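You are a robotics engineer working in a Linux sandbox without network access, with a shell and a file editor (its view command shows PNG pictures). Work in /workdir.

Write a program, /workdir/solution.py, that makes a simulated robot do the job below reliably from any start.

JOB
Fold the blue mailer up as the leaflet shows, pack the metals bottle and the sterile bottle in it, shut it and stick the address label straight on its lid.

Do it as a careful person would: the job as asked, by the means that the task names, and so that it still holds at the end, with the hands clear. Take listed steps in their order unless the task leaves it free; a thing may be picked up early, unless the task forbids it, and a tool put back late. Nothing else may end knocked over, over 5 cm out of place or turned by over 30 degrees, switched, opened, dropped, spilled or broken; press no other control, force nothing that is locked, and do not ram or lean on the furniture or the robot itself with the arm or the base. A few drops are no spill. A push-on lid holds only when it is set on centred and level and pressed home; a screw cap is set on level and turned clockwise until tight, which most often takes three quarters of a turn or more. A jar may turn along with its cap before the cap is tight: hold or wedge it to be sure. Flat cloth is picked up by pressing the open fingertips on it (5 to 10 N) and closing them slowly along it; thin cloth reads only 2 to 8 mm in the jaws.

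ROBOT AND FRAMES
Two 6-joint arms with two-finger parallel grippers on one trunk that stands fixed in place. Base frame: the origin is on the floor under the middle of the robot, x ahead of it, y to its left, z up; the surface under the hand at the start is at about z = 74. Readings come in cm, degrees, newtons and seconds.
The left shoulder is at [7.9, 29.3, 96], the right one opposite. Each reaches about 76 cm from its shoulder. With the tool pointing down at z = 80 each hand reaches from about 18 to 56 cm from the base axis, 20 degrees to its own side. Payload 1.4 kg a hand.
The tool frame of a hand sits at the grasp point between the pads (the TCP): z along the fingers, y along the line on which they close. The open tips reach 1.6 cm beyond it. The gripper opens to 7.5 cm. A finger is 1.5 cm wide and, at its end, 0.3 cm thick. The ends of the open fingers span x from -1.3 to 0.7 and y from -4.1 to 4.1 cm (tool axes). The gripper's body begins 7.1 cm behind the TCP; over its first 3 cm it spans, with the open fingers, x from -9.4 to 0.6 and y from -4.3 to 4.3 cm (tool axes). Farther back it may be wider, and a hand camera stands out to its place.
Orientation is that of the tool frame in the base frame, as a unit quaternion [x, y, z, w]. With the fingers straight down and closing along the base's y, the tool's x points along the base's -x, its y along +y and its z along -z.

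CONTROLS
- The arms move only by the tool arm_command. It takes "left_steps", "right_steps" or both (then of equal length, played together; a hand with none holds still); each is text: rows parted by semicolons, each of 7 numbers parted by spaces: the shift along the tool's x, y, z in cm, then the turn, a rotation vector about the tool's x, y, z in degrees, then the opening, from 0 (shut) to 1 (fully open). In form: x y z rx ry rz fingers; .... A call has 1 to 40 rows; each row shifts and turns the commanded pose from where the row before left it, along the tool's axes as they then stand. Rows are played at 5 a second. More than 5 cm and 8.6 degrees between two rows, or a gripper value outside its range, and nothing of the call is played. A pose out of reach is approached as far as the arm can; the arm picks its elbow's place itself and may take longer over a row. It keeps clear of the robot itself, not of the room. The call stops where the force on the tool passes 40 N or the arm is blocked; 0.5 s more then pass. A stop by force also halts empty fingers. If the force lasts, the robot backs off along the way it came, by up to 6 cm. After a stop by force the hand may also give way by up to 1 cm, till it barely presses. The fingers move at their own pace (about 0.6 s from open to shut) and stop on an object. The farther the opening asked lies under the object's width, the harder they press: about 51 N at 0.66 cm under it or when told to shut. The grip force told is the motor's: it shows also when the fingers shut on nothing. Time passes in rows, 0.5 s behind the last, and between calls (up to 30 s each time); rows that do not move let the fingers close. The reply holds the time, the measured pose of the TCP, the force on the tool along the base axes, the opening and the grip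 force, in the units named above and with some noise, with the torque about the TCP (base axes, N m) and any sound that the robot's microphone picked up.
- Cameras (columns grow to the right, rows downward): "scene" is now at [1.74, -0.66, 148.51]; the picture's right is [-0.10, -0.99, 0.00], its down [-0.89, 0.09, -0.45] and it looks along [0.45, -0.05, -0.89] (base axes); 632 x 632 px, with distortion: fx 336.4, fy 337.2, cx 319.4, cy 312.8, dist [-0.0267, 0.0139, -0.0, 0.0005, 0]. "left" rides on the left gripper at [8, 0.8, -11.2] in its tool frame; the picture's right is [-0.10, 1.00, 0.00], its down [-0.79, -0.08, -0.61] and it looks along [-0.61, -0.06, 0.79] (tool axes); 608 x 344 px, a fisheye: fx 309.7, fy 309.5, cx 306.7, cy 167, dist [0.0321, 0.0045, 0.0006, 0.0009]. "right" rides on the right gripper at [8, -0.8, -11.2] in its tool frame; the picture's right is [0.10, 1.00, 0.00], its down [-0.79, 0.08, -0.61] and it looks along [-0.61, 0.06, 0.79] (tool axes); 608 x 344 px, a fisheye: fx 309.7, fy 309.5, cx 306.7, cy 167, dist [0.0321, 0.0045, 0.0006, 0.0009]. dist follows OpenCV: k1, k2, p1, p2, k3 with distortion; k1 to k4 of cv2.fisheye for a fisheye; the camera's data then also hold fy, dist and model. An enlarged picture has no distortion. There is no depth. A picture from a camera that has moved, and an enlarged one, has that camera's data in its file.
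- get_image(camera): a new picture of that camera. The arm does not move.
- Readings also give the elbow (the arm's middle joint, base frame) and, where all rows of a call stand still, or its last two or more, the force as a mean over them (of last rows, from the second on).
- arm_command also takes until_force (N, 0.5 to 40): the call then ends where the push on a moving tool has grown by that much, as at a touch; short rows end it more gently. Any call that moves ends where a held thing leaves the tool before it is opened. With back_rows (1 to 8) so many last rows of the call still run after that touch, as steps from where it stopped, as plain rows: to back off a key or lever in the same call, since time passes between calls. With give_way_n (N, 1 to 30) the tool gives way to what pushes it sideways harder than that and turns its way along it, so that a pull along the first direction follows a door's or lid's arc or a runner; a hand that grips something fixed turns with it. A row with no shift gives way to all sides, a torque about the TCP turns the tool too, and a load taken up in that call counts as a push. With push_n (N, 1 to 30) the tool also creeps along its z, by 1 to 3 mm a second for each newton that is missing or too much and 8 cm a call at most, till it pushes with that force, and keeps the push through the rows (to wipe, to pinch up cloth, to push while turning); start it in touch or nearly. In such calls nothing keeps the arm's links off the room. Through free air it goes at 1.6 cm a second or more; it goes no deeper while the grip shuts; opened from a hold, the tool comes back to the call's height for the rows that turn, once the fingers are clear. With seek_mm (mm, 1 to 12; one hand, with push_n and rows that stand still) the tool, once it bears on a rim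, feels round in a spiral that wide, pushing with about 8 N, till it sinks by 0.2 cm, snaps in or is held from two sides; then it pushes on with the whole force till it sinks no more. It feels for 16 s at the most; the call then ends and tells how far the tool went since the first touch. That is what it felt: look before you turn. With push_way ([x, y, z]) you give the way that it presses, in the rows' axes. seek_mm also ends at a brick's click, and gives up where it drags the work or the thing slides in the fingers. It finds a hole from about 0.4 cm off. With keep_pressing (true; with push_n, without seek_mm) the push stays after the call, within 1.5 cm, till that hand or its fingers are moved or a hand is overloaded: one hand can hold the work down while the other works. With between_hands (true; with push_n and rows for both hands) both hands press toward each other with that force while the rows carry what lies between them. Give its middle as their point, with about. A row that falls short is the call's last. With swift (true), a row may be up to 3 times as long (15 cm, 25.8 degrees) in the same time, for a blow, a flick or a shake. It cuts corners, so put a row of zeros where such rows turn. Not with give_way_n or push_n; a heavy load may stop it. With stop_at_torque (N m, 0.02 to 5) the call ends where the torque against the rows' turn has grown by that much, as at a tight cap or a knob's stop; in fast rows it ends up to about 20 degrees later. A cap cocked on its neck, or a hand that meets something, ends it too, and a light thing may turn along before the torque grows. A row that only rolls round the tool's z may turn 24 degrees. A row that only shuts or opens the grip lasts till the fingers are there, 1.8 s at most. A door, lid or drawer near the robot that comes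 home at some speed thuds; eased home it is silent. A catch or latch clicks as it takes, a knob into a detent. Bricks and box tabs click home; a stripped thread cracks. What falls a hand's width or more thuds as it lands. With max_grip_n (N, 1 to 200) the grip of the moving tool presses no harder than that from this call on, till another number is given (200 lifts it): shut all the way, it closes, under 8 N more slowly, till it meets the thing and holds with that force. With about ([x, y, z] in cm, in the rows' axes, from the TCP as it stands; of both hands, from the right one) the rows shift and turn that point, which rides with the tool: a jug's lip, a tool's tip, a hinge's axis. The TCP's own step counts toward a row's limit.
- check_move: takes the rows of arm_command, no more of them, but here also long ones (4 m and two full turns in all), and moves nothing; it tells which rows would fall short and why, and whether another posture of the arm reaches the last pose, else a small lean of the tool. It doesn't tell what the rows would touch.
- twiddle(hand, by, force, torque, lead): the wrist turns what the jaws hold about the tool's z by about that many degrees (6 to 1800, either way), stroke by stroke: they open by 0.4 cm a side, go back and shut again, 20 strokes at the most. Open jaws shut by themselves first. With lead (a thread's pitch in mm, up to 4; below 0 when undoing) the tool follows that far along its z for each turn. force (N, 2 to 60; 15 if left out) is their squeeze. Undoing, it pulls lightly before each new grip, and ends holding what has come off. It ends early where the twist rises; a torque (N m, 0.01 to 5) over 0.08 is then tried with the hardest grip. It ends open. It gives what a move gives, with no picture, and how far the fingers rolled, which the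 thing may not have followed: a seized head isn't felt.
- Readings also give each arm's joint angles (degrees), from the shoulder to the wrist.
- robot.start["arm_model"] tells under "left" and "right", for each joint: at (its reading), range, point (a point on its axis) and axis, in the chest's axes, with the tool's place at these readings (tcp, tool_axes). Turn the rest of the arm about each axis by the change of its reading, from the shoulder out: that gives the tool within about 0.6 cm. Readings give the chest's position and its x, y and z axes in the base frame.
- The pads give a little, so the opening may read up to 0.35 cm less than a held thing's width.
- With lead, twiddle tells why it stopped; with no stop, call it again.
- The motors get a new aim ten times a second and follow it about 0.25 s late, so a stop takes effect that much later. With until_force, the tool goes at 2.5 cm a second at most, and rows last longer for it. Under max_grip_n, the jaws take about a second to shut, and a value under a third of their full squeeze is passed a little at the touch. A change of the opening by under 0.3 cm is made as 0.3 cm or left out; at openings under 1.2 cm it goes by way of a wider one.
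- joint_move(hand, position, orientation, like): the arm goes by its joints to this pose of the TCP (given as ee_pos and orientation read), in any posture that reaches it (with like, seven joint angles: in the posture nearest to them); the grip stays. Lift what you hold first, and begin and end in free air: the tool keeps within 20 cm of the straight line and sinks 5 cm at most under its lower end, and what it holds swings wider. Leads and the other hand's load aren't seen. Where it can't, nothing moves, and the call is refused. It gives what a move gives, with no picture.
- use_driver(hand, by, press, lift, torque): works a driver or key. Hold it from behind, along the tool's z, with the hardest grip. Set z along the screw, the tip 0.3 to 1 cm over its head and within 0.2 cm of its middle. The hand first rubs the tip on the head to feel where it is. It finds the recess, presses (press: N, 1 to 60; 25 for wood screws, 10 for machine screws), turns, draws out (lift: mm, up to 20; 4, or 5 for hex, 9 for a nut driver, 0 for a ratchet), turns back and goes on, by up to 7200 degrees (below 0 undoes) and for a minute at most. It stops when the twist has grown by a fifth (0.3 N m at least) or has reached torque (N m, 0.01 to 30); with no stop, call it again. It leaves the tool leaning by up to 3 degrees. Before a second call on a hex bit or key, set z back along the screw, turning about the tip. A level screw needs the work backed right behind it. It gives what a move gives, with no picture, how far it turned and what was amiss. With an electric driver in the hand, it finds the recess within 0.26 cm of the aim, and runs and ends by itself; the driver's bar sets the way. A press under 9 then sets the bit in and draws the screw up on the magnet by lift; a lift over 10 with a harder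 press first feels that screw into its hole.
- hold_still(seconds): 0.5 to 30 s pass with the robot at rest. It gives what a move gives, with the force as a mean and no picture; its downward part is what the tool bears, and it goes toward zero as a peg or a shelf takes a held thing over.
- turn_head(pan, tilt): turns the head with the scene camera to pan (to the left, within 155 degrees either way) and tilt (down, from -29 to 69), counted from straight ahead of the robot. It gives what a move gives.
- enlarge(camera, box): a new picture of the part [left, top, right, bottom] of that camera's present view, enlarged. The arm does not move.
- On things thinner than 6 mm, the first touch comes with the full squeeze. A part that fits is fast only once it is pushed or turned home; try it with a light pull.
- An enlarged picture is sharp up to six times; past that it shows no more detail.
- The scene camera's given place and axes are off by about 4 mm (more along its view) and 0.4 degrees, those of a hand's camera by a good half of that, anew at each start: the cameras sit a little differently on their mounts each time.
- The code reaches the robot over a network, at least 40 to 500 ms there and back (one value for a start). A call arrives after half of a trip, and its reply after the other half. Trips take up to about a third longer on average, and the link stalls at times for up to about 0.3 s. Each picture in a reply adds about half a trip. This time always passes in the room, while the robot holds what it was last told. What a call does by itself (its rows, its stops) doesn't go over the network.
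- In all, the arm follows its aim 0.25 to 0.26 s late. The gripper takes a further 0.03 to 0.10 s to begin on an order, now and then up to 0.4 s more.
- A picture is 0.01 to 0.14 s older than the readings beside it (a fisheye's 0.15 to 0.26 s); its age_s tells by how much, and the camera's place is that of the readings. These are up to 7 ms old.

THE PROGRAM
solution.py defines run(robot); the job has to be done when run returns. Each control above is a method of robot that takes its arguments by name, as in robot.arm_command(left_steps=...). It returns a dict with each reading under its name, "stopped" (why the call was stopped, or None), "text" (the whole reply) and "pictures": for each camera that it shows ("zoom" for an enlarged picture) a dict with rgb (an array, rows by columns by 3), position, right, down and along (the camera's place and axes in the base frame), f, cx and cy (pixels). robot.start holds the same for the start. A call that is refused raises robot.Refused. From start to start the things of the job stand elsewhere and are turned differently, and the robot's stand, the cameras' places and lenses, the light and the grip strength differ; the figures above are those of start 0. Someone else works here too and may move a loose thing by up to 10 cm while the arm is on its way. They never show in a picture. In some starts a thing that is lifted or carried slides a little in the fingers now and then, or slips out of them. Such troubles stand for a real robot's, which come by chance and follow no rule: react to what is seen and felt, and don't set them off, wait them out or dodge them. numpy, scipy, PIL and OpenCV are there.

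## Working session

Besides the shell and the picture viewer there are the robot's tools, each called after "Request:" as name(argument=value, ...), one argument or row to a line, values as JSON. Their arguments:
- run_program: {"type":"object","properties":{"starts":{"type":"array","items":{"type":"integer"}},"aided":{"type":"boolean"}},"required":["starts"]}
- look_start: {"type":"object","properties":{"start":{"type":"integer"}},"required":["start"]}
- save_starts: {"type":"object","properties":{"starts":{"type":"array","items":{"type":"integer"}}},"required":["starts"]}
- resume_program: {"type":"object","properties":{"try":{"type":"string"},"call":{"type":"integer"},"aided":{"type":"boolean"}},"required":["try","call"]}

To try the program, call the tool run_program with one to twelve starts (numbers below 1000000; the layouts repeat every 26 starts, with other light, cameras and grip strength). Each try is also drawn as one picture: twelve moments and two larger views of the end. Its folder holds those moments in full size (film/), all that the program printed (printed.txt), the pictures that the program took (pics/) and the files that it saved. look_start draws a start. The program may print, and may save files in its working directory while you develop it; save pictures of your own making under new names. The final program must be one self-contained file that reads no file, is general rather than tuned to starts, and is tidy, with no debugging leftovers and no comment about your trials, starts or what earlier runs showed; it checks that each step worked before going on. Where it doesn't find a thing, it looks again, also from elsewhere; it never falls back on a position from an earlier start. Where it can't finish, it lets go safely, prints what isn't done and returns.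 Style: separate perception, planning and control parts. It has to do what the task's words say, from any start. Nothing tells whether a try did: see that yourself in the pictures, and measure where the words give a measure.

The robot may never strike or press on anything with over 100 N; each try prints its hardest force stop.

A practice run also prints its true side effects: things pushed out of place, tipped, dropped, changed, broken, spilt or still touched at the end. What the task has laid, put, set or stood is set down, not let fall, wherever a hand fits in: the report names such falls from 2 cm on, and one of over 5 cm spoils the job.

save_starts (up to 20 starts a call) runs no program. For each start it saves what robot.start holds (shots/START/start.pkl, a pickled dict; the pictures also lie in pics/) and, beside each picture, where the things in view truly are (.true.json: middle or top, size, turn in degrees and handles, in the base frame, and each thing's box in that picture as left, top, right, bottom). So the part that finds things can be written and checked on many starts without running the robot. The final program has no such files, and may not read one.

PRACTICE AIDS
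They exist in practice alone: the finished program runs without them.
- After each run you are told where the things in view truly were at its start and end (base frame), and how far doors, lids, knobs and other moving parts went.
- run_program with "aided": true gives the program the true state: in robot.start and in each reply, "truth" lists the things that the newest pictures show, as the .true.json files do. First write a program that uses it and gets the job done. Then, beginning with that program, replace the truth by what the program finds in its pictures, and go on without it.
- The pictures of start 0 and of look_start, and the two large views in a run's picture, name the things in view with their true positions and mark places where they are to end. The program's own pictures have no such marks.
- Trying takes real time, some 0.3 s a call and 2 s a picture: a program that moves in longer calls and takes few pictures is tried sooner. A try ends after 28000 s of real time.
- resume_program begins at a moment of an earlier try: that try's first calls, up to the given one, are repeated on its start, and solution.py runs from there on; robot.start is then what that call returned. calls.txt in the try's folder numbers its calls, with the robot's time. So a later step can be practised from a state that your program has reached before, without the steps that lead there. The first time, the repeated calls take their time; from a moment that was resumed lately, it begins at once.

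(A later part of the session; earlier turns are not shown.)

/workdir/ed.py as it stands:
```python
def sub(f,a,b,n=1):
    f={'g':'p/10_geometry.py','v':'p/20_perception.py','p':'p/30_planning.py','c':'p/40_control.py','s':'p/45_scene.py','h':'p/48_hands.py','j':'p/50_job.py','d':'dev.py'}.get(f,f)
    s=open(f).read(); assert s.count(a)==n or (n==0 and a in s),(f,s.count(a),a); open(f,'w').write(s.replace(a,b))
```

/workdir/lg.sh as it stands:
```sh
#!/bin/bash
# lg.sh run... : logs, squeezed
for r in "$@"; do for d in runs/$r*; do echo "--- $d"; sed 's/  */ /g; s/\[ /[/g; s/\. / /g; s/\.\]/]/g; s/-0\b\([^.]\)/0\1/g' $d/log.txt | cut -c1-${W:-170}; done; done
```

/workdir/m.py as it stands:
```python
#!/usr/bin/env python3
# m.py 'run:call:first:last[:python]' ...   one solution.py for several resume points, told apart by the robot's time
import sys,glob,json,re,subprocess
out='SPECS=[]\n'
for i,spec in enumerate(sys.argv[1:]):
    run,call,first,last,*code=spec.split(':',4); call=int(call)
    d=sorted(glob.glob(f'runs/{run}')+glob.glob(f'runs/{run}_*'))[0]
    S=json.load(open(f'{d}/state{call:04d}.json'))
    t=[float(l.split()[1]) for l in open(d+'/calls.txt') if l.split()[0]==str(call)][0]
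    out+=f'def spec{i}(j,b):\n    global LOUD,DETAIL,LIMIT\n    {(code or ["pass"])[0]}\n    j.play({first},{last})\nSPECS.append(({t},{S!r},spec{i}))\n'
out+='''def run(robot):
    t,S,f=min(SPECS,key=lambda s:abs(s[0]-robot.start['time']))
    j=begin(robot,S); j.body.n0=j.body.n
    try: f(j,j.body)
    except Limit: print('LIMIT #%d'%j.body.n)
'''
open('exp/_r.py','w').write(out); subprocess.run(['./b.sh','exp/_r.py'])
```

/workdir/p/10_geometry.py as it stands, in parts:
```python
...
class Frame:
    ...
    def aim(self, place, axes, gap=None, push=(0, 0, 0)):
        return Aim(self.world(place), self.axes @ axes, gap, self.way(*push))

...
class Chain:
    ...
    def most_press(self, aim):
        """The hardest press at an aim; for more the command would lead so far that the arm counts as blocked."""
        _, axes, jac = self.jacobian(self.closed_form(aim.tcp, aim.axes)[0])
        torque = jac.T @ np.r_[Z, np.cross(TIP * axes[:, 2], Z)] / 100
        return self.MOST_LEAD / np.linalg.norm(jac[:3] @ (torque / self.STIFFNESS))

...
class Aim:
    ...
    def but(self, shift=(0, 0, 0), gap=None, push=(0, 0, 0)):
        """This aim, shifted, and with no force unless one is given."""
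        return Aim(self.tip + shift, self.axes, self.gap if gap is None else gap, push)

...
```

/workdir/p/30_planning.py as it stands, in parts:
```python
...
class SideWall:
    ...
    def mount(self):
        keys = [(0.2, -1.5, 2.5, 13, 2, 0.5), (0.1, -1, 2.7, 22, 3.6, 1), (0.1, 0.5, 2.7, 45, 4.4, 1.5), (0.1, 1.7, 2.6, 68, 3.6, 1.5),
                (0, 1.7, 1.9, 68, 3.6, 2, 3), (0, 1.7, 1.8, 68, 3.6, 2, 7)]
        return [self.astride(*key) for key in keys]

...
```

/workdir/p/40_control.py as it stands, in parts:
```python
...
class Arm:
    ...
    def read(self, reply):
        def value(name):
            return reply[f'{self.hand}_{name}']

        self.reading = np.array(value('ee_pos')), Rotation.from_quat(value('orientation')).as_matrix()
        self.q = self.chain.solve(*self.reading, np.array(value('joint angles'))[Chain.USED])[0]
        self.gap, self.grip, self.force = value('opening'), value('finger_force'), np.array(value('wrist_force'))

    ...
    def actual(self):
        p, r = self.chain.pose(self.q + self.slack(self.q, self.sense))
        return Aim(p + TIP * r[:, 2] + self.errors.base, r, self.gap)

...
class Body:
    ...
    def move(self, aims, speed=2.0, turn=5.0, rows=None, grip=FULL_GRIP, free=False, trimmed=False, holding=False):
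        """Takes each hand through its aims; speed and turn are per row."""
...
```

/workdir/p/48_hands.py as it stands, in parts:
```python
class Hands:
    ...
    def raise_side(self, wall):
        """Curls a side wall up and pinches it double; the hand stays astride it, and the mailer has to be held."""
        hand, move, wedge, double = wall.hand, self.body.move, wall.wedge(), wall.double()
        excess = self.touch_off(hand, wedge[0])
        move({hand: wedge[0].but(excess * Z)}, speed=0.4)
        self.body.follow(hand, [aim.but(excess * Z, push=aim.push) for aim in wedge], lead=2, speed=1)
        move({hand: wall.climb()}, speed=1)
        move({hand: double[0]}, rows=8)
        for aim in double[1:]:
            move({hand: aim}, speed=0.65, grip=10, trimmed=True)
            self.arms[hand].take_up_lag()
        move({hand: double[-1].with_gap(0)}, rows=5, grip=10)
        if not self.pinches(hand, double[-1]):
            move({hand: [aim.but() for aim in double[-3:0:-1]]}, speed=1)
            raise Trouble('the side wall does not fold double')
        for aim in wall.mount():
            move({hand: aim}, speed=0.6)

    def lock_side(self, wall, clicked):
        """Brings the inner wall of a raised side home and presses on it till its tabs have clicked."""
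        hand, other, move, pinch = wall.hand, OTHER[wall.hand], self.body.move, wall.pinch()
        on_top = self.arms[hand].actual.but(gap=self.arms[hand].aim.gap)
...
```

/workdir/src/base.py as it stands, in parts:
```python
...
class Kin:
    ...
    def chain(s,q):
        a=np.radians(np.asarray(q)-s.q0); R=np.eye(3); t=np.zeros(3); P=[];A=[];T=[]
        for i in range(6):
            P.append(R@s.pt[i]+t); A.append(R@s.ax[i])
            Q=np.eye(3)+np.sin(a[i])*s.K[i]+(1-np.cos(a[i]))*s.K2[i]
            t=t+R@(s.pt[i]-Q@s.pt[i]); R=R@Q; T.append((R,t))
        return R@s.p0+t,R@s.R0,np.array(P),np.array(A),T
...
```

```bash
cd /workdir && cat dev.py && cat b.sh
```

```text
# ---- dev harness ----
import re,pickle,json,time,traceback
np.set_printoptions(precision=1,suppress=True,linewidth=190)
NAMES={'front wall':'front','back wall':'back','lid':'lid','tuck flap':'tuck'}
for _h in HANDS: NAMES|={_h+' front ear':_h+' front ear',_h+' back ear':_h+' back ear',_h+' outer wall':_h+' outer',_h+' wall top':_h+' top',_h+' inner wall':_h+' inner',_h+' lid wing':_h+' wing'}
ab=lambda k:''.join(w[0] for w in k.split()).upper() if ' ' in k else k
LOG=[]
def log(*a):
    LOG.append(' '.join(map(str,a)))
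    with open('log.txt','a') as f: f.write(LOG[-1]+'\n')
    if LOUD: print(LOG[-1])
LOUD=False; DETAIL=(); LIMIT=9999
class Limit(BaseException): pass
class DevBody(Body):
    chk=False; joints=False; snap=(); split=0; n0=0
    def __init__(s,robot,n=0):
        Body.__init__(s,robot); s.truth={}; s.n=n; s.note(robot.start)
    def note(s,r):
        for t in r.get('truth',[]): t['n']=s.n; s.truth[t['name'].replace('blue mailer ','')]=t
        T=s.truth
        if T.get('blue mailer',{}).get('n')!=s.n and all(T.get(k,{}).get('n')==s.n and T[k]['now']>80 for k in ('left wall top','right wall top')):
            l,r=(np.array(T[k]['centre']) for k in ('left wall top','right wall top')); T['blue mailer']=dict(centre=((l+r)/2).round(1).tolist(),yaw=round(np.degrees(np.arctan2(*(r-l)[1::-1]))),tilt=0,n=s.n)
    def call(s,c,**a):
        if s.n>=s.n0+LIMIT: raise Limit
        if c=='arm_command' and s.split and any(f.name in DETAIL for f in traceback.extract_stack()):
            R={k:v.split(';') for k,v in a.items() if k.endswith('steps')}; n=len(next(iter(R.values())))
            if n>s.split+2:
                r=s.call(c,**(a|{k:';'.join(v[:s.split]) for k,v in R.items()}))
                if r['stopped']: return r
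                r=s.call(c,**(a|{k:';'.join(v[s.split:]) for k,v in R.items()}))
                if r['stopped']: w=r['stopped'].split(); w[3]=str(int(w[3])+s.split); r['stopped']=' '.join(w)
                return r
        if c=='arm_command' and s.chk:
            t=s.robot.check_move(**{k:v for k,v in a.items() if k.endswith('steps')})['text']; s.n+=1
            if 'fall short' in t: log('  SHORT',s.n,re.sub(r'row [\d, ]+ \(','(',t)[:150])
        s.n+=1; r=Body.call(s,c,**a); s.note(r)
        if r.get('stopped'): log('  STOP',s.n,r['stopped'][:110])
        h=[l for l in r.get('text','').split('\n') if l.startswith('heard')]
        if h: log('  SOUND',s.n,h[0][:100])
        if c=='arm_command' and any(f.name in DETAIL for f in traceback.extract_stack()):
            s.job.note()
            for k in s.snap:
                cv2.imwrite('snap%04d_%s.png'%(s.n,k),s.robot.get_image(camera=k)['pictures'][k]['rgb'][:,:,::-1])
            s.n+=len(s.snap)
            if s.joints:
                for h,m in s.arms.items():
                    if h+'_steps' in a: log('       aim',s.job.mailer.local(m.aim.tip).round(1),'push',m.aim.push@s.job.mailer.axes,'q',m.q.round(),'lag',m.goal-m.q,'trim',m.trim,'off %.1f %.0f'%(np.linalg.norm(m.sent[0]-m.reading[0]),np.linalg.norm(rotvec_of(m.sent[1].T@m.reading[1]))),a[h+'_steps'].count(';')+1)
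        return r
    def reset(s,h):
        a=s.arms[h]; log('  RESET',s.n,h,(a.command-a.q-a.band).round(1)); Body.reset(s,h)
    def true(s):
        m=s.truth.get('blue mailer')
        return m and Mailer(*m['centre'][:2],m['yaw'],{NAMES[k]:t['now'] for k,t in s.truth.items() if k in NAMES})
_look=Scene.look
def dev_look(s,ranges=None,guesses=({},)):
    g=s.mailer; ov=_look(s,ranges,guesses); b=s.body; T=b.true(); m=s.mailer; T=T and (T.resting_on('back') if m.angles['base']>3 else T); ranges=ranges or {}
    stale={NAMES[k] for k,t in b.truth.items() if k in NAMES and t['n']!=b.n}
    pickle.dump(dict(pic={k:v for k,v in b.reply['pictures']['zoom'].items()},he=b.head_error,ob=s.other_blue,guess=(*g.origin[:2],g.yaw,g.angles),ranges=ranges,guesses=guesses,true=T and (*T.origin[:2],T.yaw,T.angles),stale=stale),open('look%04d.pkl'%b.n,'wb'))
    if T: log(' look#%d (%.1f %.1f %.0f)d%s%+.0f ov%.2f'%(b.n,*m.origin[:2],wrap(m.yaw),(m.origin-T.origin)[:2].round(1),wrap(m.yaw-T.yaw),ov),' '.join('%s=%.0f%s%s'%(ab(k),T.angles[k],'?'*(k in stale),'(%.0f)'%m.angles[k] if abs(m.angles[k]-T.angles[k])>4 else '') for k in PANELS if abs(m.angles[k]-T.angles[k])>8 and k not in stale or (k in ranges and max(abs(T.angles[k]),abs(m.angles[k]))>1.5)))
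    else: log(' look#%d (%.1f %.1f %.0f) ov%.2f'%(b.n,*m.origin[:2],wrap(m.yaw),ov),' '.join('%s=%.0f'%(ab(k),m.angles[k]) for k in ranges))
    b.job.save(); return ov
Scene.look=dev_look
_stray=MailerFinder.stray
def dev_stray(s,m):
    r=_stray(s,m)
    if r>.03: log('  stray %.2f'%r)
    return r
MailerFinder.stray=dev_stray
_find=Scene.find
def dev_find(s,view,name):
    ok=_find(s,view,name)
    if name!='mailer':
        f=s.bench.feeder if name=='label' else s.bench.bottles.get(name); t=s.body.truth.get('address label' if name=='label' else name)
        log(' find#%d'%s.body.n,name[:7],f.pose.round() if ok else 'NOT FOUND',*(('d',f.origin[:2]-t['centre'][:2],round(wrap(f.yaw-t['yaw']))) if ok and t else ()))
        s.body.job.save()
    return ok
Scene.find=dev_find
def _traced(cls,name,show):
    f=getattr(cls,name)
    def g(s,*a,**k):
        n=s.body.n
        try: r=f(s,*a,**k)
        except Trouble as e: log('  !%s#%d-%d: %s'%(name,n,s.body.n,str(e)[:80])); raise
        if show: log(' %s#%d-%d'%(name,n,s.body.n),show(s,r,*a))
        return r
    setattr(cls,name,g)
for _n,_f in dict(calibrate=lambda s,r,h:'%s %.2f %s %s'%(h,r,s.arms[h].errors.offset,s.arms[h].errors.base),slide=lambda s,r,st,p,f:'%d/%d -> %s'%(len(next(iter(st.values()))),len(p),s.scene.mailer.pose.round()),
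    prise=lambda s,r,p,t:'%s %d'%(p.hand,t),push_round=lambda s,r,f,h,e=0:'%s %s %.1f'%(h,f.panel,e),lock_side=lambda s,r,w,c:'%s clicks %d'%(w.hand,s.body.clicks),
    carry=lambda s,r,n,p:'%s %s %s -> %s'%(n[:7],p.hand,p.grip,p.goal.pose.round()),shut=lambda s,r,p:p.hand,pin=None,raise_side=None,pinch_wing=None,hold_lid=None,take_label=lambda s,r,g:(g.heading,g.pitch),lay_label=None,touch_off=None).items(): _traced(Hands,_n,_f)
for _n in ('set_aside','make_room'): _traced(Job,_n,None)
_route=Surroundings.route
def dev_route(s,a,b,wanted=2.5):
    r,lack=_route(s,a,b,wanted); c=s.clearance(b)
    if lack>.3 or c<.3: log('  LACK',s.hand,round(lack,1),b.tip.round(),round(s.clearance(a),1),round(c,1))
    return r,lack
Surroundings.route=dev_route
class DevJob(Job):
    on=()
    def __init__(s,b): Job.__init__(s,b); b.job=s
    def save(s):
        b=s.body; m=s.mailer; B=s.bench
        json.dump(dict(E={h:a.errors.values.tolist() for h,a in b.arms.items()},bands={h:[a.bands[1].tolist(),a.bands[-1].tolist()] for h,a in b.arms.items()},he=b.head_error.tolist(),m=[*m.origin[:2],m.yaw,m.angles],
            edge=B.edge,ob=s.scene.other_blue.round(1).tolist(),leaflet=B.leaflet.tolist(),feeder=B.feeder and B.feeder.pose.tolist(),bottles={k:v.pose.tolist() for k,v in B.bottles.items()},gap={h:a.aim.gap for h,a in b.arms.items()},n=b.n),open('state%04d.json'%b.n,'w'),default=float)
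    def load(s,S):
        b=s.body; B=s.bench; b.head_error=np.array(S['he']); s.scene.mailer=Mailer(*S['m'])
        B.edge=S['edge']; B.leaflet=np.reshape(S['leaflet'],(-1,3)); B.feeder=S['feeder'] and Frame(*S['feeder']); B.bottles={k:Frame(*v) for k,v in S['bottles'].items()}
        for h,a in b.arms.items(): a.believe(Errors(S['E'][h])); a.bands={1:np.array(S['bands'][h][0]),-1:np.array(S['bands'][h][1])}; Body.reset(b,h)
        v=b.turn_head(0,62); s.scene.other_blue=np.reshape(S['ob'],(-1,3)) if 'ob' in S else find_leaflet(View(b.head_picture))[1]
    def note(s,t=''):
        m=s.mailer; b=s.body; T=b.true(); st=[f.name for f in traceback.extract_stack() if f.name in DETAIL]
        log('   %d'%b.n,t,*['%s%s%.1f/%.0f F%s'%(h[0].upper(),m.local(a.actual.tip).round(1),a.gap,a.grip,(a.force@m.axes).round(0)) for h,a in b.arms.items() if a.actual.tip[2]<90],
            *(['|',m.local(T.origin)[:2].round(1),round(wrap(T.yaw-m.yaw)),*['%s=%.0f%s'%(ab(NAMES[k]),t['now'],'?'*(t['n']!=b.n)) for k,t in sorted(b.truth.items()) if k in NAMES and abs(t['now'])>1.5 and any(o in NAMES[k] for o in s.on)]] if T else []))
    def play(s,first=0,last=99):
        for i,(name,step) in enumerate(s.steps().items()):
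            if first<=i<=last:
                t0=time.process_time(); n=s.body.n; log('==',i,name)
                try: step()
                except Trouble as e: print('GAVE UP',i,name,'#%d'%s.body.n,e); log('GAVE UP',e); s.hands.withdraw(); break
                except Exception: print(traceback.format_exc()[-900:]); break
                s.save(); log('   done #%d t%.0f cpu%.0f'%(s.body.n,s.body.reply.get('time',0),time.process_time()-t0))
        else: print('THROUGH #%d'%s.body.n)
def begin(robot,S=None):
    j=DevJob(DevBody(robot,S['n'] if S else 0))
    if S: j.load(S)
    return j
#!/bin/bash
cat p/[0-9]*.py dev.py "$@" > solution.py; python3 -m py_compile solution.py; date
```

```bash
cd /workdir && sed -n 1,260p p/10_geometry.py
```

```text
"""Folds a roll-end mailer, packs two bottles in it, shuts it and labels it.

The file has five parts: geometry and models, perception, planning, control, and the job itself.
Lengths are in cm, angles in degrees and forces in N. Places on the mailer are (u, v, w): u runs along the
base to its right end, v from the front wall to the lid, and w upward.
"""
import contextlib
import dataclasses
import functools
import itertools

import cv2
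import numpy as np
from scipy.ndimage import map_coordinates
from scipy.optimize import least_squares
from scipy.spatial.distance import cdist
from scipy.spatial.transform import Rotation

# ======================================================================================================
# Geometry and models
# ======================================================================================================

X, Y, Z = np.eye(3)
TABLE = 74.0
HANDS = ('left', 'right')
SIDE = {'left': -1, 'right': 1}
OTHER = {'left': 'right', 'right': 'left'}
TIP = 1.6
JAW = 7.5


class Trouble(Exception):
    """A step did not work."""


def unit(v):
    v = np.asarray(v, float)
    return v / np.linalg.norm(v)


def sin(degrees):
    return np.sin(np.radians(degrees))


def cos(degrees):
    return np.cos(np.radians(degrees))


def wrap(degrees, period=360.0):
    return (degrees + period / 2) % period - period / 2


def rot(axis, degrees):
    x, y, z = unit(axis)
    k = np.array([[0, -z, y], [z, 0, -x], [-y, x, 0]])
    return np.eye(3) + sin(degrees) * k + (1 - cos(degrees)) * k @ k


def turn_of(rotvec):
    return Rotation.from_rotvec(np.radians(rotvec)).as_matrix()


def rotvec_of(matrix):
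    return np.degrees(Rotation.from_matrix(matrix).as_rotvec())


def angle_about(axis, a, b):
    """The signed angle that turns a to b, seen along the axis."""
    return np.degrees(np.arctan2(axis @ np.cross(a, b), a @ b - (a @ axis) * (b @ axis)))


def attitude(hand, inward=0.0, forward=0.0, roll=0.0):
    """Tool axes in (u, v, w), mirrored for the two hands.

    With all angles zero the fingers point down, the jaws close along u and the camera faces the robot. Roll
    turns the camera to the hand's outer side; then the fingers swing toward the middle and toward the lid.
    """
    side = SIDE[hand]
    down = np.column_stack([-Y, -X, -Z])
    return rot(X, forward) @ rot(Y, side * inward) @ rot(Z, side * roll) @ down


def _mirrored(half):
    return half + [(-u, v) for u, v in half[::-1]]


def _panel_table():
    """Name -> (parent, a point of the crease, the flat direction away from the crease, outline).

    The base and the back wall have no parent: the blank rests on the crease between them, and may tip about it.
    """
    notch = [(-1.1, -10.3), (-.75, -9.5), (0, -9.2), (.75, -9.5), (1.1, -10.3)]
    tuck = [(8.35, 20.64), (8.35, 22.9), (8.15, 23.8), (7.7, 24.5), (7.0, 24.95), (6.1, 25.1)]
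    table = {
        'base': (None, (0, 5.3), (0, -1), _mirrored([(9.58, -5.3), (9.58, 5.3)])),
        'front': ('base', (0, -5.3), (0, -1), notch + _mirrored([(9.4, -10.3), (9.4, -5.3)])),
        'back': (None, (0, 5.3), (0, 1), _mirrored([(9.4, 5.3), (9.4, 10.3)])),
        'lid': ('back', (0, 10.3), (0, 1), _mirrored([(8.78, 10.3), (8.78, 20.64)])),
        'tuck': ('lid', (0, 20.64), (0, 1), _mirrored(tuck)),
    }
    ear = [(9.35, 5.45), (13.9, 5.45), (14.3, 5.9), (14.3, 8.6), (11.8, 10.05), (9.35, 10.15)]
    wing = [(8.76, 10.4), (10, 10.85), (11.5, 12.4), (12.95, 14.9), (12.95, 18.7), (8.76, 20.2)]
    for hand, s in SIDE.items():
        parts = {
            'front ear': ('front', 9.35, [(u, -v) for u, v in ear]),
            'back ear': ('back', 9.35, ear),
            'outer': ('base', 9.58, [(9.58, -5.4), (14.58, -5.4), (14.58, 5.4), (9.58, 5.4)]),
            'top': (hand + ' outer', 14.58, [(14.58, -5.1), (15.06, -5.1), (15.06, 5.1), (14.58, 5.1)]),
            'inner': (hand + ' top', 15.06, [(15.06, -5.1), (19.97, -4.8), (19.97, 4.8), (15.06, 5.1)]),
            'wing': ('lid', 8.76, wing),
        }
        for name, (parent, crease, outline) in parts.items():
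            table[hand + ' ' + name] = (parent, (s * crease, 0), (s, 0), [(s * u, v) for u, v in outline])
    return table


def _scatter(outline, step=1.0):
    """Points all over a flat outline."""
    corners = np.array(outline, np.float32)
    inside = [point for point in itertools.product(*map(np.arange, corners.min(0) + step / 2, corners.max(0), (step, step)))
              if cv2.pointPolygonTest(corners, tuple(map(float, point)), False) > 0]
    rim = [np.linspace(a, b, int(np.linalg.norm(b - a) / step) + 2) for a, b in zip(corners, np.roll(corners, -1, 0))]
    return np.vstack(rim + inside)


def _flat_picture():
    picture = np.full((800, 900), -1, np.int16)
    for number, panel in enumerate(PANELS.values()):
        cv2.fillPoly(picture, [np.round((np.array(panel[3]) + (22, 12)) * 20).astype(np.int32)], number)
    return picture


def panel_at(flat_points):
    """The number of the panel at each point (u, v) of the flat blank; -1 where there is no card."""
    column, row = np.clip(np.round((flat_points + (22, 12)) * 20), 0, (899, 799)).astype(int).T
    return FLAT_PICTURE[row, column]


def lineage(name):
    """A panel and those on which it hangs."""
    return [] if name is None else [name] + lineage(PANELS[name][0])


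PANELS = _panel_table()
FLAT_PICTURE = _flat_picture()
SCATTER = {name: _scatter(panel[3]) for name, panel in PANELS.items()}
CARD = 0.16
BOTTLE = 3.4
FEEDER_TOP = 7.5
LID_TOP = 5.1
LABEL_PLACE = 2.0
FACING = -90.0


def grid(*ranges):
    return np.array(list(itertools.product(*ranges)), float)


class Frame:
    """The place and heading of a thing on the table; places in it are (u, v, w), with w counted from the table."""

    def __init__(self, x, y, yaw):
        self.origin = np.array([x, y, TABLE])
        self.yaw = yaw
        self.axes = rot(Z, yaw)

    @property
    def pose(self):
        return np.array([*self.origin[:2], self.yaw])

    def way(self, *direction):
        return self.axes @ np.array(direction, float)

    def world(self, place):
        return self.origin + np.asarray(place, float) @ self.axes.T

    def local(self, point):
        return (np.asarray(point, float) - self.origin) @ self.axes

    def aim(self, place, axes, gap=None, push=(0, 0, 0)):
        return Aim(self.world(place), self.axes @ axes, gap, self.way(*push))

    def balls(self, places, radius):
        """Balls (x, y, z, radius) round places of the frame."""
        return np.c_[self.world(places), np.full(len(places), radius)]


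class Mailer(Frame):
    """The place and heading of the mailer's base, and the angle of each crease (0 is flat)."""

    def __init__(self, x, y, yaw, angles=None):
        super().__init__(x, y, yaw)
        self.angles = dict.fromkeys(PANELS, 0.0) | (angles or {})
        self._frames = {}

    def folded(self, angles):
        return Mailer(*self.pose, self.angles | angles)

    def moved(self, x, y, yaw):
        return Mailer(x, y, yaw, self.angles)

    def resting_on(self, name):
        """The mailer tipped so that its base, or else its back wall, lies on the table."""
        bend = self.angles['base'] + self.angles['back']
        return self.folded({'base': bend, 'back': bend} | {name: 0.0})

    def frame(self, name):
        """Rotation and shift that take flat (u, v, 0) points of a panel's middle plane to folded (u, v, w)."""
        if name not in self._frames:
            parent, crease, away, _ = PANELS[name]
            turn, shift = self.frame(parent) if parent else (np.eye(3), Z * CARD / 2)
            fold = rot((away[1], -away[0], 0), self.angles[name])
            pivot = np.array([*crease, 0.0])
            self._frames[name] = turn @ fold, shift + turn @ (pivot - fold @ pivot)
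        return self._frames[name]

    def on(self, name, u, v, inside=0.0):
        """Where the flat point (u, v) of a panel is, as (u, v, w); inside shifts it along the inner normal."""
        turn, shift = self.frame(name)
        return turn @ np.array([u, v, inside]) + shift

    def normal(self, name):
        return self.frame(name)[0][:, 2]

    def placed(self, name, flat_points):
        """Where flat points of a panel are in the base frame."""
        turn, shift = self.frame(name)
        return self.world(np.asarray(flat_points) @ turn[:, :2].T + shift)

    def outline(self, name):
        return self.placed(name, PANELS[name][3])

    def first_hit(self, eye, points):
        """At which part of its length each ray from the eye to a point first meets card."""
        eye, rays = self.local(eye), (points - eye) @ self.axes
        first = np.full(len(points), np.inf)
        for number, name in enumerate(PANELS):
            turn, shift = self.frame(name)
            start, ways = (eye - shift) @ turn, rays @ turn
            parts = -start[2] / (ways[:, 2] + 1e-12)
            hit = (panel_at(start[:2] + parts[:, None] * ways[:, :2]) == number) & (parts > 0)
            first = np.where(hit, np.minimum(first, parts), first)
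        return first

    def cloud(self):
        return np.vstack([self.placed(name, points) for name, points in SCATTER.items()])


class Chain:
    """Kinematics of one arm, from the arm model that the robot gives."""

    USED = [0, 1, 3, 4, 5, 6]
    STIFFNESS = np.array([80, 80, 80, 10, 10, 10.0])
    MOST_LEAD = 10.8

    def __init__(self, start, hand):
        model = start['arm_model'][hand]
        chest, origin = np.array(start['chest axes']).T, np.array(start['chest position'])
        self.q0 = np.array(model['at'])[self.USED]
        self.limits = np.array(model['range'])[self.USED]
```

```bash
cd /workdir && W=220 ./lg.sh 103 | tail -70; sed -n 260,395p p/10_geometry.py
```

```text
--- runs/103_start4
== 5 rolling the side walls
 slide#560-568 3/3 -> [39 12 -91]
 look#570 (38.8 11.0 -92)d[0.1 0.1]+0 ov0.95 LFE=0(90) LBE=0(90) RBE=76(93) RT=0(-10) RI=17(28)
 STOP 595 stopped in row 4 (right hand): the held thing left the tool; the commanded pose is now the measured one
 STOP 612 stopped in row 8 (right hand): the arm was blocked; the commanded pose is now the measured one
 STOP 614 stopped in row 9 (right hand): the arm was blocked; the commanded pose is now the measured one
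 STOP 616 stopped in row 9 (right hand): the arm was blocked; the commanded pose is now the measured one
 lock_side#604-620 right clicks 0
 look#623 (37.7 12.3 -90)d[0 0.2]+0 ov0.96 LFE=0(90) LBE=0(90) LT=88(97) RO=52
 STOP 635 stopped in row 6 (right hand): the force on the tool passed its limit at 40 N (the readings are from after the
 !raise_side#629-636: stopped in row 6 (right hand): the force on the tool passed its limit at 40 N (t
 look#643 (37.7 12.9 -90)d[0.1 0.2]0 ov0.96 LFE=0(90) LBE=0(90) LT=88(99) RO=51
 STOP 666 stopped in row 7 (right hand): the held thing left the tool; the commanded pose is now the measured one
 SOUND 688 heard: click, click
 lock_side#677-690 right clicks 2
 look#693 (37.9 13.3 -90)d[0.1 0.1]0 ov0.96 LFE=0(90) LBE=0(90) LT=87(101) RO=90 RT=97(0) RI=84(20)
 done #693 t0 cpu12
== 6 folding the wings and the tuck flap
 slide#693-701 5/5 -> [41 8 -90]
 look#704 (40.7 9.3 -89)d[0 0.2]+0 ov0.96 LFE=0(90) LBE=0(90) LT=87(100)
 push_round#708-718 right tuck 0.0
 look#742 (43.0 10.9 -91)d[0.1 0.1]0 ov0.94 lid=1? tuck=65?(31) LFE=0(90) LBE=0(90) LT=87(102) LW=17 RW=103(111)
 slide#742-750 4/4 -> [43 6 -91]
 look#753 (43.7 6.8 -89)d[0.1 0.1]0 ov0.91 LFE=0(90) LBE=0(90) LT=87(102) RW=103(111)
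 push_round#757-767 right tuck 0.0
 look#791 (45.4 7.7 -87)d[0.1 0.1]+0 ov0.92 lid=1?(5) tuck=65?(85) LFE=0(91) LBE=0(90) LT=87(101) LW=17 RW=103(109)
 slide#791-799 3/3 -> [43 8 -87]
 look#801 (44.4 7.4 -86)d[0.1 0.2]+0 ov0.92 LFE=0(91) LBE=0(90) LT=87(100)
 look#832 (43.2 7.9 -67)d[0.1 0.1]+0 ov0.93 lid=2? tuck=50? LBE=0(90) LT=87(100) LW=17 RW=103(108)
GAVE UP the lid's flaps do not stay in
        self.limits = np.array(model['range'])[self.USED]
        self.points = np.array(model['point'])[self.USED] @ chest.T + origin
        self.axes = np.array([unit(chest @ axis) for axis in np.array(model['axis'])[self.USED]])
        self.p0 = chest @ np.array(model['tcp']) + origin
        self.r0 = Rotation.from_matrix(chest @ np.array(model['tool_axes']).T).as_matrix()
        self.skew = np.array([np.cross(np.eye(3), axis) for axis in self.axes])
        self.skew2 = self.skew @ self.skew
        wrist = self.points[5] + self.axes[5] * ((self.points[4] - self.points[5]) @ self.axes[5])
        self.wrist = self.r0.T @ (wrist - self.p0)

    def links(self, q):
        """The TCP, the tool's axes, and a point and the axis of each joint."""
        a = np.radians(q - self.q0)[:, None, None]
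        turns = np.eye(3) + np.sin(a) * self.skew + (1 - np.cos(a)) * self.skew2
        r, t, points, axes = np.eye(3), np.zeros(3), np.empty((6, 3)), np.empty((6, 3))
        for i in range(6):
            points[i], axes[i] = r @ self.points[i] + t, r @ self.axes[i]
            r = r @ turns[i]
            t = points[i] - r @ self.points[i]
        return r @ self.p0 + t, r @ self.r0, points, axes

    def pose(self, q):
        return self.links(q)[:2]

    def jacobian(self, q):
        p, r, points, axes = self.links(q)
        return p, r, np.vstack([np.cross(axes, p - points).T, axes.T])

    def closed_form(self, p, r):
        """Elbow-up joint angles for a pose, and how many degrees they keep from the nearest limit."""
        pts, ax = self.points, self.axes
        wrist0 = self.p0 + self.r0 @ self.wrist
        wrist = p + r @ self.wrist
        d = np.zeros(6)
        d[0] = angle_about(ax[0], wrist0 - pts[0], wrist - pts[0])
        back = rot(ax[0], -d[0])
        wrist, r = pts[0] + back @ (wrist - pts[0]), back @ r
        link0, link = wrist0 - pts[3], unit(r[:, 2] - ax[1] * (r[:, 2] @ ax[1]))
        pitch = angle_about(ax[1], link0, link)
        reach = wrist - link * np.linalg.norm(link0) - pts[1]
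        upper, fore = pts[2] - pts[1], pts[3] - pts[2]
        a, b = np.linalg.norm(upper), np.linalg.norm(fore)
        bend = (reach @ reach - a * a - b * b) / (2 * a * b)
        bend0 = angle_about(ax[1], upper, fore)
        elbow = np.copysign(np.degrees(np.arccos(np.clip(bend, -1, 1))), bend0) - bend0
        d[1] = angle_about(ax[1], upper + rot(ax[1], elbow) @ fore, reach)
        d[2] = elbow * np.sign(ax[2] @ ax[1])
        d[3] = wrap(pitch - d[1] - elbow) * np.sign(ax[3] @ ax[1])
        r = rot(ax[1], -pitch) @ r
        d[4] = angle_about(ax[4], self.r0[:, 2], r[:, 2])
        d[5] = angle_about(ax[5], self.r0[:, 0], rot(ax[4], -d[4]) @ r[:, 0])
        middle = self.limits.mean(1)
        q = middle + wrap(self.q0 + d - middle)
        spare = np.minimum(q - self.limits[:, 0], self.limits[:, 1] - q).min()
        return q, min(spare, (0.95 - bend) * 100)

    def most_press(self, aim):
        """The hardest press at an aim; for more the command would lead so far that the arm counts as blocked."""
        _, axes, jac = self.jacobian(self.closed_form(aim.tcp, aim.axes)[0])
        torque = jac.T @ np.r_[Z, np.cross(TIP * axes[:, 2], Z)] / 100
        return self.MOST_LEAD / np.linalg.norm(jac[:3] @ (torque / self.STIFFNESS))

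    def load(self, q):
        """Roughly the torque (N m) that the arm's weight puts on each joint."""
        p, r, points, axes = self.links(q)
        masses = [(1, 1.4, points[1:3].mean(0)), (2, 1.0, points[2:4].mean(0)), (3, .45, points[4]),
                  (4, .4, points[5]), (5, .7, p + r @ np.array([-4, 0, -9.0]))]
        torque = np.zeros(6)
        for joint, mass, centre in masses:
            arms = (centre - points[:joint + 1]) / 100
            torque[:joint + 1] += 9.81 * mass * (arms[:, 0] * axes[:joint + 1, 1] - arms[:, 1] * axes[:joint + 1, 0])
        return torque

    def solve(self, p, r, q):
        """Joint angles near q for a pose, and the distance that is left."""
        weight = np.array([1, 1, 1, 15, 15, 15.0])
        for _ in range(30):
            at, axes, jac = self.jacobian(q)
            error = np.r_[p - at, np.radians(rotvec_of(r @ axes.T))] * weight
            if np.abs(error).max() < 2e-3:
                break
            jac = jac * weight[:, None]
            step = np.degrees(np.linalg.solve(jac.T @ jac + 0.05 * np.eye(6), jac.T @ error))
            q = np.clip(q + step * min(1, 25 / np.abs(step).max()), *self.limits.T)
        return q, np.linalg.norm(error)


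class Errors:
    """How an arm's true joint angles and camera mount differ from what is read.

    The 27 values are, for each joint, an offset, a give under load and half the backlash; then a shift and a
    turn of the camera on its mount; and last a shift of the whole arm.
    """

    USUAL = np.r_[np.zeros(6), 0, .13, .2, .5, .8, 0, -.15, -.08, -.03, -.05, -.03, -.08, np.zeros(9)]
    USUAL_LOAD = np.array([0, 11, 5.4, .5, 0, 0])
    SPREAD = np.r_[.7, .8, 1.2, 3, 2, 2.5, 1e-3, .015, .025, .15, .15, 1e-3, [.03] * 6, [.2] * 3, [.25] * 3, 1.5, 1.5, .8]

    def __init__(self, values=USUAL):
        self.values = np.array(values, float)
        self.offset, self.give, self.backlash, mount = self.values[:24].reshape(4, 6)
        self.shift, self.turn, self.base = mount[:3], turn_of(mount[3:]), self.values[24:]

    def slack(self, load, sense):
        return self.offset + self.give * (load - self.USUAL_LOAD) + self.backlash * sense


class Aim:
    """A place for the point midway between the fingertips, with the tool's axes and the jaws' gap.

    The tool is to exert the force push and, about that point, the torque twist (N cm).
    """

    def __init__(self, tip, axes, gap=None, push=(0, 0, 0), twist=(0, 0, 0)):
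        self.tip, self.axes, self.gap = np.asarray(tip, float), axes, gap
        self.push, self.twist = np.asarray(push, float), np.asarray(twist, float)

    @property
    def tcp(self):
        return self.tip - TIP * self.axes[:, 2]

    def but(self, shift=(0, 0, 0), gap=None, push=(0, 0, 0)):
        """This aim, shifted, and with no force unless one is given."""
        return Aim(self.tip + shift, self.axes, self.gap if gap is None else gap, push)

    def with_gap(self, gap):
        return Aim(self.tip, self.axes, gap, self.push, self.twist)

    def toward(self, other, part):
        def mix(name):
            return getattr(self, name) * (1 - part) + getattr(other, name) * part

        axes = self.axes @ turn_of(part * rotvec_of(self.axes.T @ other.axes))
        return Aim(mix('tip'), axes, mix('gap'), mix('push'), mix('twist'))
```

```bash
cd /workdir && cat off.py | head -30; sed -n '604,620p;677,690p' runs/103_start4/calls.txt | cut -c1-200; ls runs/103_start4 | head -30
```

```text
import glob,pickle,time
exec(''.join(open(f).read() for f in sorted(glob.glob('p/[0-9]*.py'))))
np.set_printoptions(precision=1,suppress=True,linewidth=170)
ST=pickle.load(open('shots/20/start.pkl','rb')); CH={h:Chain(ST,h) for h in HANDS}
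import json
def mtrue(s):
    T={}
    for f in glob.glob(f'shots/{s}/pics/*.true.json'):
        for t in json.load(open(f))['things']: T[t['name'][12:]]=t
    loc={'back wall':(0,7.82),'front wall':(0,-7.74),'lid':(0,15.5),'tuck flap':(0,22.86)}
    for n,g in(('left',-1),('right',1)):
        for k,(u,v) in {'back ear':(11.63,7.65),'front ear':(11.63,-7.64),'inner wall':(17.51,0),'outer wall':(12.08,0),'wall top':(14.83,0),'lid wing':(10.6,15.68)}.items(): loc[n+' '+k]=(g*u,v)
    ks=[k for k in loc if k in T and T[k]['name'].startswith('blue')]
    A=np.array([loc[k] for k in ks]); B=np.array([T[k]['centre'][:2] for k in ks]); a=(A-A.mean(0))@[1,1j]; b=(B-B.mean(0))@[1,1j]
    yaw=np.degrees(np.angle((b*a.conj()).sum())); M=rot(Z,yaw); return Mailer(*(B.mean(0)-M[:2,:2]@A.mean(0)),yaw)
def pic(f):
    d=json.load(open(f[:-4]+'.json')); d['rgb']=cv2.imread(f)[:,:,::-1].copy(); return d
def draw(v,m,pose=None,w=None):
    im=(255*(v.rgb[:,:,::-1]/255.)**.7).astype(np.uint8).copy(); r=Rim(v,m,pose)
    for p,s,c in zip(r.pixels,r.on_silhouette,r.cut): cv2.circle(im,tuple((p*16).astype(int).tolist()),16,(0,255,0) if s else (0,0,255) if c else (0,200,200),-1,cv2.LINE_AA,4)
    return im if w is None else cv2.resize(im,(w,im.shape[0]*w//im.shape[1]),interpolation=cv2.INTER_AREA)
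def sheet(ims,cols,f='v/s.png'):
    h=max(i.shape[0] for i in ims); ims=[np.pad(i,((0,h-i.shape[0]),(0,0),(0,0))) for i in ims]; ims+=[0*ims[0]]*(-len(ims)%cols)
    cv2.imwrite(f,np.vstack([np.hstack(ims[i:i+cols]) for i in range(0,len(ims),cols)]))
604 1264.8 s arm_command
605 1267.1 s arm_command
606 1270.1 s arm_command
607 1271.5 s arm_command
608 1273.1 s arm_command
609 1274.9 s arm_command
610 1276.3 s arm_command
611 1278.9 s arm_command
612 1282.3 s arm_command
613 1283.7 s arm_command
614 1286.8 s arm_command
615 1288.2 s arm_command
616 1291.3 s arm_command
617 1292.7 s arm_command
618 1294.5 s arm_command
619 1296.9 s arm_command
620 1299.7 s arm_command
677 1421.3 s arm_command
678 1423.4 s arm_command
679 1426.4 s arm_command
680 1427.8 s arm_command
681 1429.6 s arm_command
682 1431.6 s arm_command
683 1433.1 s arm_command
684 1435.7 s arm_command
685 1438.1 s arm_command
686 1440.5 s arm_command
687 1442.8 s arm_command
688 1444.8 s arm_command
689 1447.2 s arm_command
690 1449.8 s arm_command
calls.txt
film
film.png
log.txt
look0570.pkl
look0623.pkl
look0643.pkl
look0693.pkl
look0704.pkl
look0742.pkl
look0753.pkl
look0791.pkl
look0801.pkl
look0832.pkl
pics
printed.txt
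solution.py
state0570.json
state0623.json
state0643.json
state0693.json
state0704.json
state0742.json
state0753.json
state0791.json
state0801.json
state0832.json
```

```bash
cd /workdir && cat > e1.py <<'EOF'
exec(open('ed.py').read())
sub('h','''        for aim in wall.mount():
            move({hand: aim}, speed=0.6)
''','''        for aim in wall.mount():
            move({hand: aim}, speed=0.6)
        on_top = self.arms[hand].actual.but(gap=aim.gap)
        for force in (16, 16, 7):
            move({hand: on_top.but(push=-min(force, self.arms[hand].chain.most_press(on_top)) * Z)}, rows=5)
''')
EOF
python3 e1.py; ./m.py "103_start4:704:6:9:DETAIL=('pinch_wing','hold_lid','let_go_of_wing','let_go_of_lid'); j.on=('wing','lid','tuck','back'); b.chk=True; LIMIT=75; j.make_room=lambda *a:'right'" "086_start7:344:4:9:DETAIL=('lock_side','raise_side'); j.on=('outer','top','inner')"
```

```text
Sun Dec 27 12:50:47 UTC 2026
```

Request:
resume_program(
  try="103_start4",
  call=704,
  aided=true,
)

```text
start 4: the program ran to its end; ended at 1595 s after 80 calls; force stops 1, the hardest at 40 N; side effects: none; picture: runs/104_start4/film.png
truly, at the start (base frame, cm): blue mailer middle [49.1, -1.5, 74.1], turned -63.0 degrees; metals bottle middle [40.4, 31.6, 75.7], turned -50.0 degrees; blue mailer inside top [49.5, -1.3, 74.2], turned -63.0 degrees; sterile bottle middle [60.6, 31.9, 75.7], turned -68.0 degrees; address label middle [36.5, -35.7, 81.5], turned -75.0 degrees; blue mailer left front ear middle [37.0, 5.4, 74.1], turned to -0.0 degrees (shut 90.0, open 0.0); blue mailer left inner wall middle [41.1, 14.1, 74.1], turned to 0.0 degrees (shut 90.0, open 0.0); blue mailer left wall top middle [42.3, 11.7, 74.1], turned to -0.0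 degrees (shut 90.0, open 0.0); blue mailer left outer wall middle [43.6, 9.3, 74.1], turned to 0.0 degrees (shut 90.0, open 0.0); blue mailer left back ear middle [50.6, 12.4, 74.1], turned to 0.0 degrees (shut 90.0, open 0.0); blue mailer front wall middle [42.2, -5.0, 74.1], turned to 0.0 degrees (shut 90.0, open 0.0); blue mailer right front ear middle [47.6, -15.3, 74.1], turned to -0.0 degrees (shut 90.0, open 0.0); blue mailer back wall middle [56.1, 2.1, 74.1], turned to 0.0 degrees (shut 90.0, open 0.0); blue mailer left lid wing middle [58.2, 15.1, 74.1], turned to 0.0 degrees (shut 90.0, open 0.0); label feeder middle [40.6, -34.6, 77.7], turned -75.0 degrees; blue mailer right outer wall middle [54.6, -12.2, 74.1], turned to -0.0 degrees (shut 90.0, open 0.0)
truly, at the end (base frame, cm): blue mailer middle [42.5, 10.4, 74.1], turned -88.0 degrees; metals bottle middle [34.0, 52.5, 75.7], turned -60.0 degrees; blue mailer inside top [42.9, 10.4, 74.2], turned -88.0 degrees; sterile bottle middle [45.3, 51.9, 75.7], turned -89.0 degrees; address label middle [36.5, -35.7, 81.5], turned -75.0 degrees; blue mailer left lid wing middle [46.9, 21.0, 84.5], turned to 17.5 degrees (shut 90.0, open 0.0); blue mailer left wall top middle [42.2, 19.8, 79.1], turned to 87.2 degrees (shut 90.0, open 0.0); blue mailer left outer wall middle [42.2, 20.0, 76.6], turned to 89.5 degrees (shut 90.0, open 0.0); blue mailer left inner wall middle [42.2, 19.5, 76.7], turned to 92.0 degrees (shut 90.0, open 0.0); blue mailer lid middle [47.7, 10.5, 84.3], turned to 0.2 degrees (shut 90.0, open 0.0); blue mailer tuck flap middle [45.8, 10.5, 90.4], turned to 63.6 degrees (shut 90.0, open 0.0); blue mailer back wall middle [47.8, 10.5, 76.6], turned to 89.9 degrees (shut 90.0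, open 0.0); blue mailer front wall middle [37.1, 10.3, 76.6], turned to 89.5 degrees (shut 90.0, open 0.0); label feeder middle [40.6, -34.6, 77.7], turned -75.0 degrees; blue mailer right wall top middle [42.7, 1.0, 79.1], turned to 95.3 degrees (shut 90.0, open 0.0); blue mailer right lid wing middle [46.2, 2.2, 84.5], turned to 103.3 degrees (shut 90.0, open 0.0)
truly, parts that move: blue mailer left front ear turns from 90 (shut) to 0 (open) degrees: -0 at the start, -0 to -0 on the way, -0 at the end; blue mailer left inner wall turns from 90 (shut) to 0 (open) degrees: 0 at the start, 0 to 92 on the way, 92 at the end; blue mailer left wall top turns from 90 (shut) to 0 (open) degrees: -0 at the start, -0 to 88.1 on the way, 87.2 at the end; blue mailer left outer wall turns from 90 (shut) to 0 (open) degrees: 0 at the start, 0 to 89.5 on the way, 89.5 at the end; blue mailer left back ear turns from 90 (shut) to 0 (open) degrees: 0 at the start, 0 to 0 on the way, 0 at the end; blue mailer front wall turns from 90 (shut) to 0 (open) degrees: 0 at the start, 0 to 89.7 on the way, 89.5 at the end; blue mailer right front ear turns from 90 (shut) to 0 (open) degrees: -0 at the start, -0 to 90.1 on the way, 89.5 at the end; blue mailer back wall turns from 90 (shut) to 0 (open) degrees: 0 at the start, 0 to 89.9 on the way, 89.9 at the end
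LIMIT #784
```

```bash
cd /workdir; W=220 ./lg.sh 104 | tail -70
```

```text
--- runs/104_start4
== 6 folding the wings and the tuck flap
 710 L[-16.9 5.4 9.3]6.0/0 F[2 -4 2] | [0.2 0 ] 0 back=90 LW=15 RBE=90?
 713 L[-6.6 5.2 9.3]6.0/0 F[0 0 1] | [0.2 0 ] 0 back=90 LW=15 RBE=90
 715 L[-6.4 5.7 9.5]0.1/51 F[-1 1 -1] | [0.2 0.1] 0 back=90 LW=4 RBE=90
 push_round#715-735 right tuck 0.0
 737 L[-6.2 6 9.8]0.1/51 F[0 1 -1] R[17.3 12.5 10.4]5.5/0 F[-1 -6 1] | [0.5 0.7] -1 back=90 LW=4 lid=2 RBE=90 tuck=64
 739 L[-6.2 6 9.8]0.1/51 F[0 1 -1] R[11.6 11.8 9.7]5.5/0 F[0 5 -1] | [0.5 0.7] -1 back=90 LW=4 lid=2 RBE=90 tuck=64
 741 L[-6.2 6 9.8]0.1/51 F[0 0 -2] R[11.6 9.1 9.3]5.5/0 F[0 5 -2] | [0.5 0.7] -1 back=90 LW=4 RBE=90 tuck=64
 743 L[-6.2 5.8 9.9]0.1/50 F[-3 -1 -1] R[11.4 7.3 9.5]5.5/0 F[2 8 0] | [0.5 0.4] -2 back=90 LW=5 RBE=90 RW=22 tuck=64
 745 L[-6.2 5.9 9.9]0.1/51 F[-1 1 -2] R[8.7 4.3 9.8]5.5/0 F[1 3 -1] | [0.5 0.5] -1 back=90? LW=4 RBE=90 RW=102 tuck=64
 747 L[-6.3 6.1 10 ]0.1/51 F[-1 0 -2] R[6.9 6.2 9.7]2.6/1 F[3 -4 1] | [0.4 1.1] 0 back=90? LW=4 RBE=90 RW=165 tuck=64
 749 L[-6.3 6.1 10 ]0.1/51 F[-1 1 -1] R[6.6 6.1 9.7]2.6/1 F[2 -4 2] | [0.4 1.1] 0 back=90? LW=4 RBE=90 RW=165 tuck=64
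 751 L[-6.3 6.1 10.1]0.1/51 F[1 0 -2] R[6.4 5.5 9.9]0.7/1 F[1 -4 2] | [0.4 1.1] 0 back=90? LW=4 RBE=90 RW=169 tuck=64
 753 L[-6.5 5.2 9.3]6.0/0 F[1 1 1] R[6.6 5.1 9.5]0.7/0 F[1 -5 1] | [0.3 0.6] -2 back=90? LW=12 RBE=90 RW=169 tuck=64
 755 L[-16.7 5.5 9.4]6.0/0 F[0 1 -2] R[6.6 5.1 9.5]0.7/1 F[0 -4 1] | [0.3 0.6] -2 back=90 LW=12 RBE=90 RW=169 tuck=64
 757 L[-17.8 13.1 11.5]5.4/0 F[-1 2 0] R[6.6 5.2 9.5]0.7/1 F[1 -3 0] | [0.4 0.6] -2 back=90 LW=12 RBE=90 RW=169 tuck=64
 759 L[-11.5 11.6 9.4]5.4/0 F[-3 6 -1] R[6.6 5.2 9.5]0.7/1 F[0 -3 1] | [0.4 0.6] -2 back=90 LW=12 RBE=90 RW=169 tuck=64
 761 L[-11.4 9 9.4]5.4/0 F[-2 5 -1] R[6.6 5.2 9.5]0.7/1 F[0 -4 1] | [0.4 0.6] -2 back=90 LW=13 RBE=90 RW=169 tuck=64
 763 L[-10.6 6 9.5]5.4/0 F[-2 4 -1] R[6.6 5.2 9.5]0.7/1 F[0 -3 1] | [1.4 -0.6] 8 back=90 LW=16 RBE=90 RW=171 tuck=64
 765 L[-7.3 6.1 10.2]4.6/0 F[-1 0 2] R[6.6 5.1 9.5]0.7/1 F[0 -5 1] | [1.6 -0.8] 9 back=90 LW=18 RBE=90 RW=172 tuck=64
 767 L[-6.5 5.7 10.2]2.6/0 F[-3 4 -1] R[6.6 5.1 9.5]0.7/1 F[1 -3 0] | [1.5 -0.7] 8 back=90 LW=18 RBE=90 RW=172 tuck=64
 769 L[-6.6 5.2 9.4]0.8/0 F[1 -3 1] R[6.6 5.2 9.5]0.7/1 F[0 -3 2] | [1.2 -0.4] 6 back=90? LW=18 RBE=90 RW=170 tuck=64
 771 L[-6.4 5.6 9.9]2.6/0 F[-2 4 -1] R[6.6 5.2 9.5]0.7/1 F[0 -4 2] | [1.5 -0.7] 9 back=90 LW=18 RBE=90 RW=172 tuck=64
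 773 L[-17.7 5.6 11.3]5.5/0 F[1 1 -2] R[6.6 5 9.6]0.7/1 F[1 -3 1] | [1.1 -0.5] 6 back=90 LW=18 RBE=90 RW=169 tuck=64
 775 L[-17.7 5.6 11.4]5.5/0 F[0 1 -3] R[6.6 5.7 9.8]2.6/0 F[-1 5 -2] | [-0.9 1.7] 0 back=90 LW=18 RBE=90 RW=124 tuck=64
 777 L[-17.8 5.6 11.4]5.5/0 F[0 1 -3] R[17.7 5.4 11.3]5.5/0 F[0 -1 -3] | [-1.1 1.8] 1 back=90? LW=18 RBE=90 RW=103 tuck=64?
 look#782 (42.5 10.6 -88)d[0 0.2]0 ov0.92 lid=0? tuck=64?(81) LFE=0(90) LBE=0(90) LT=87(102) LW=18 RW=103(112)
 784 L[-16.7 5.3 9.3]6.1/0 F[1 -3 1] | [0.2 0 ] 0 back=90 LW=18 RBE=90? RW=103 tuck=64
```

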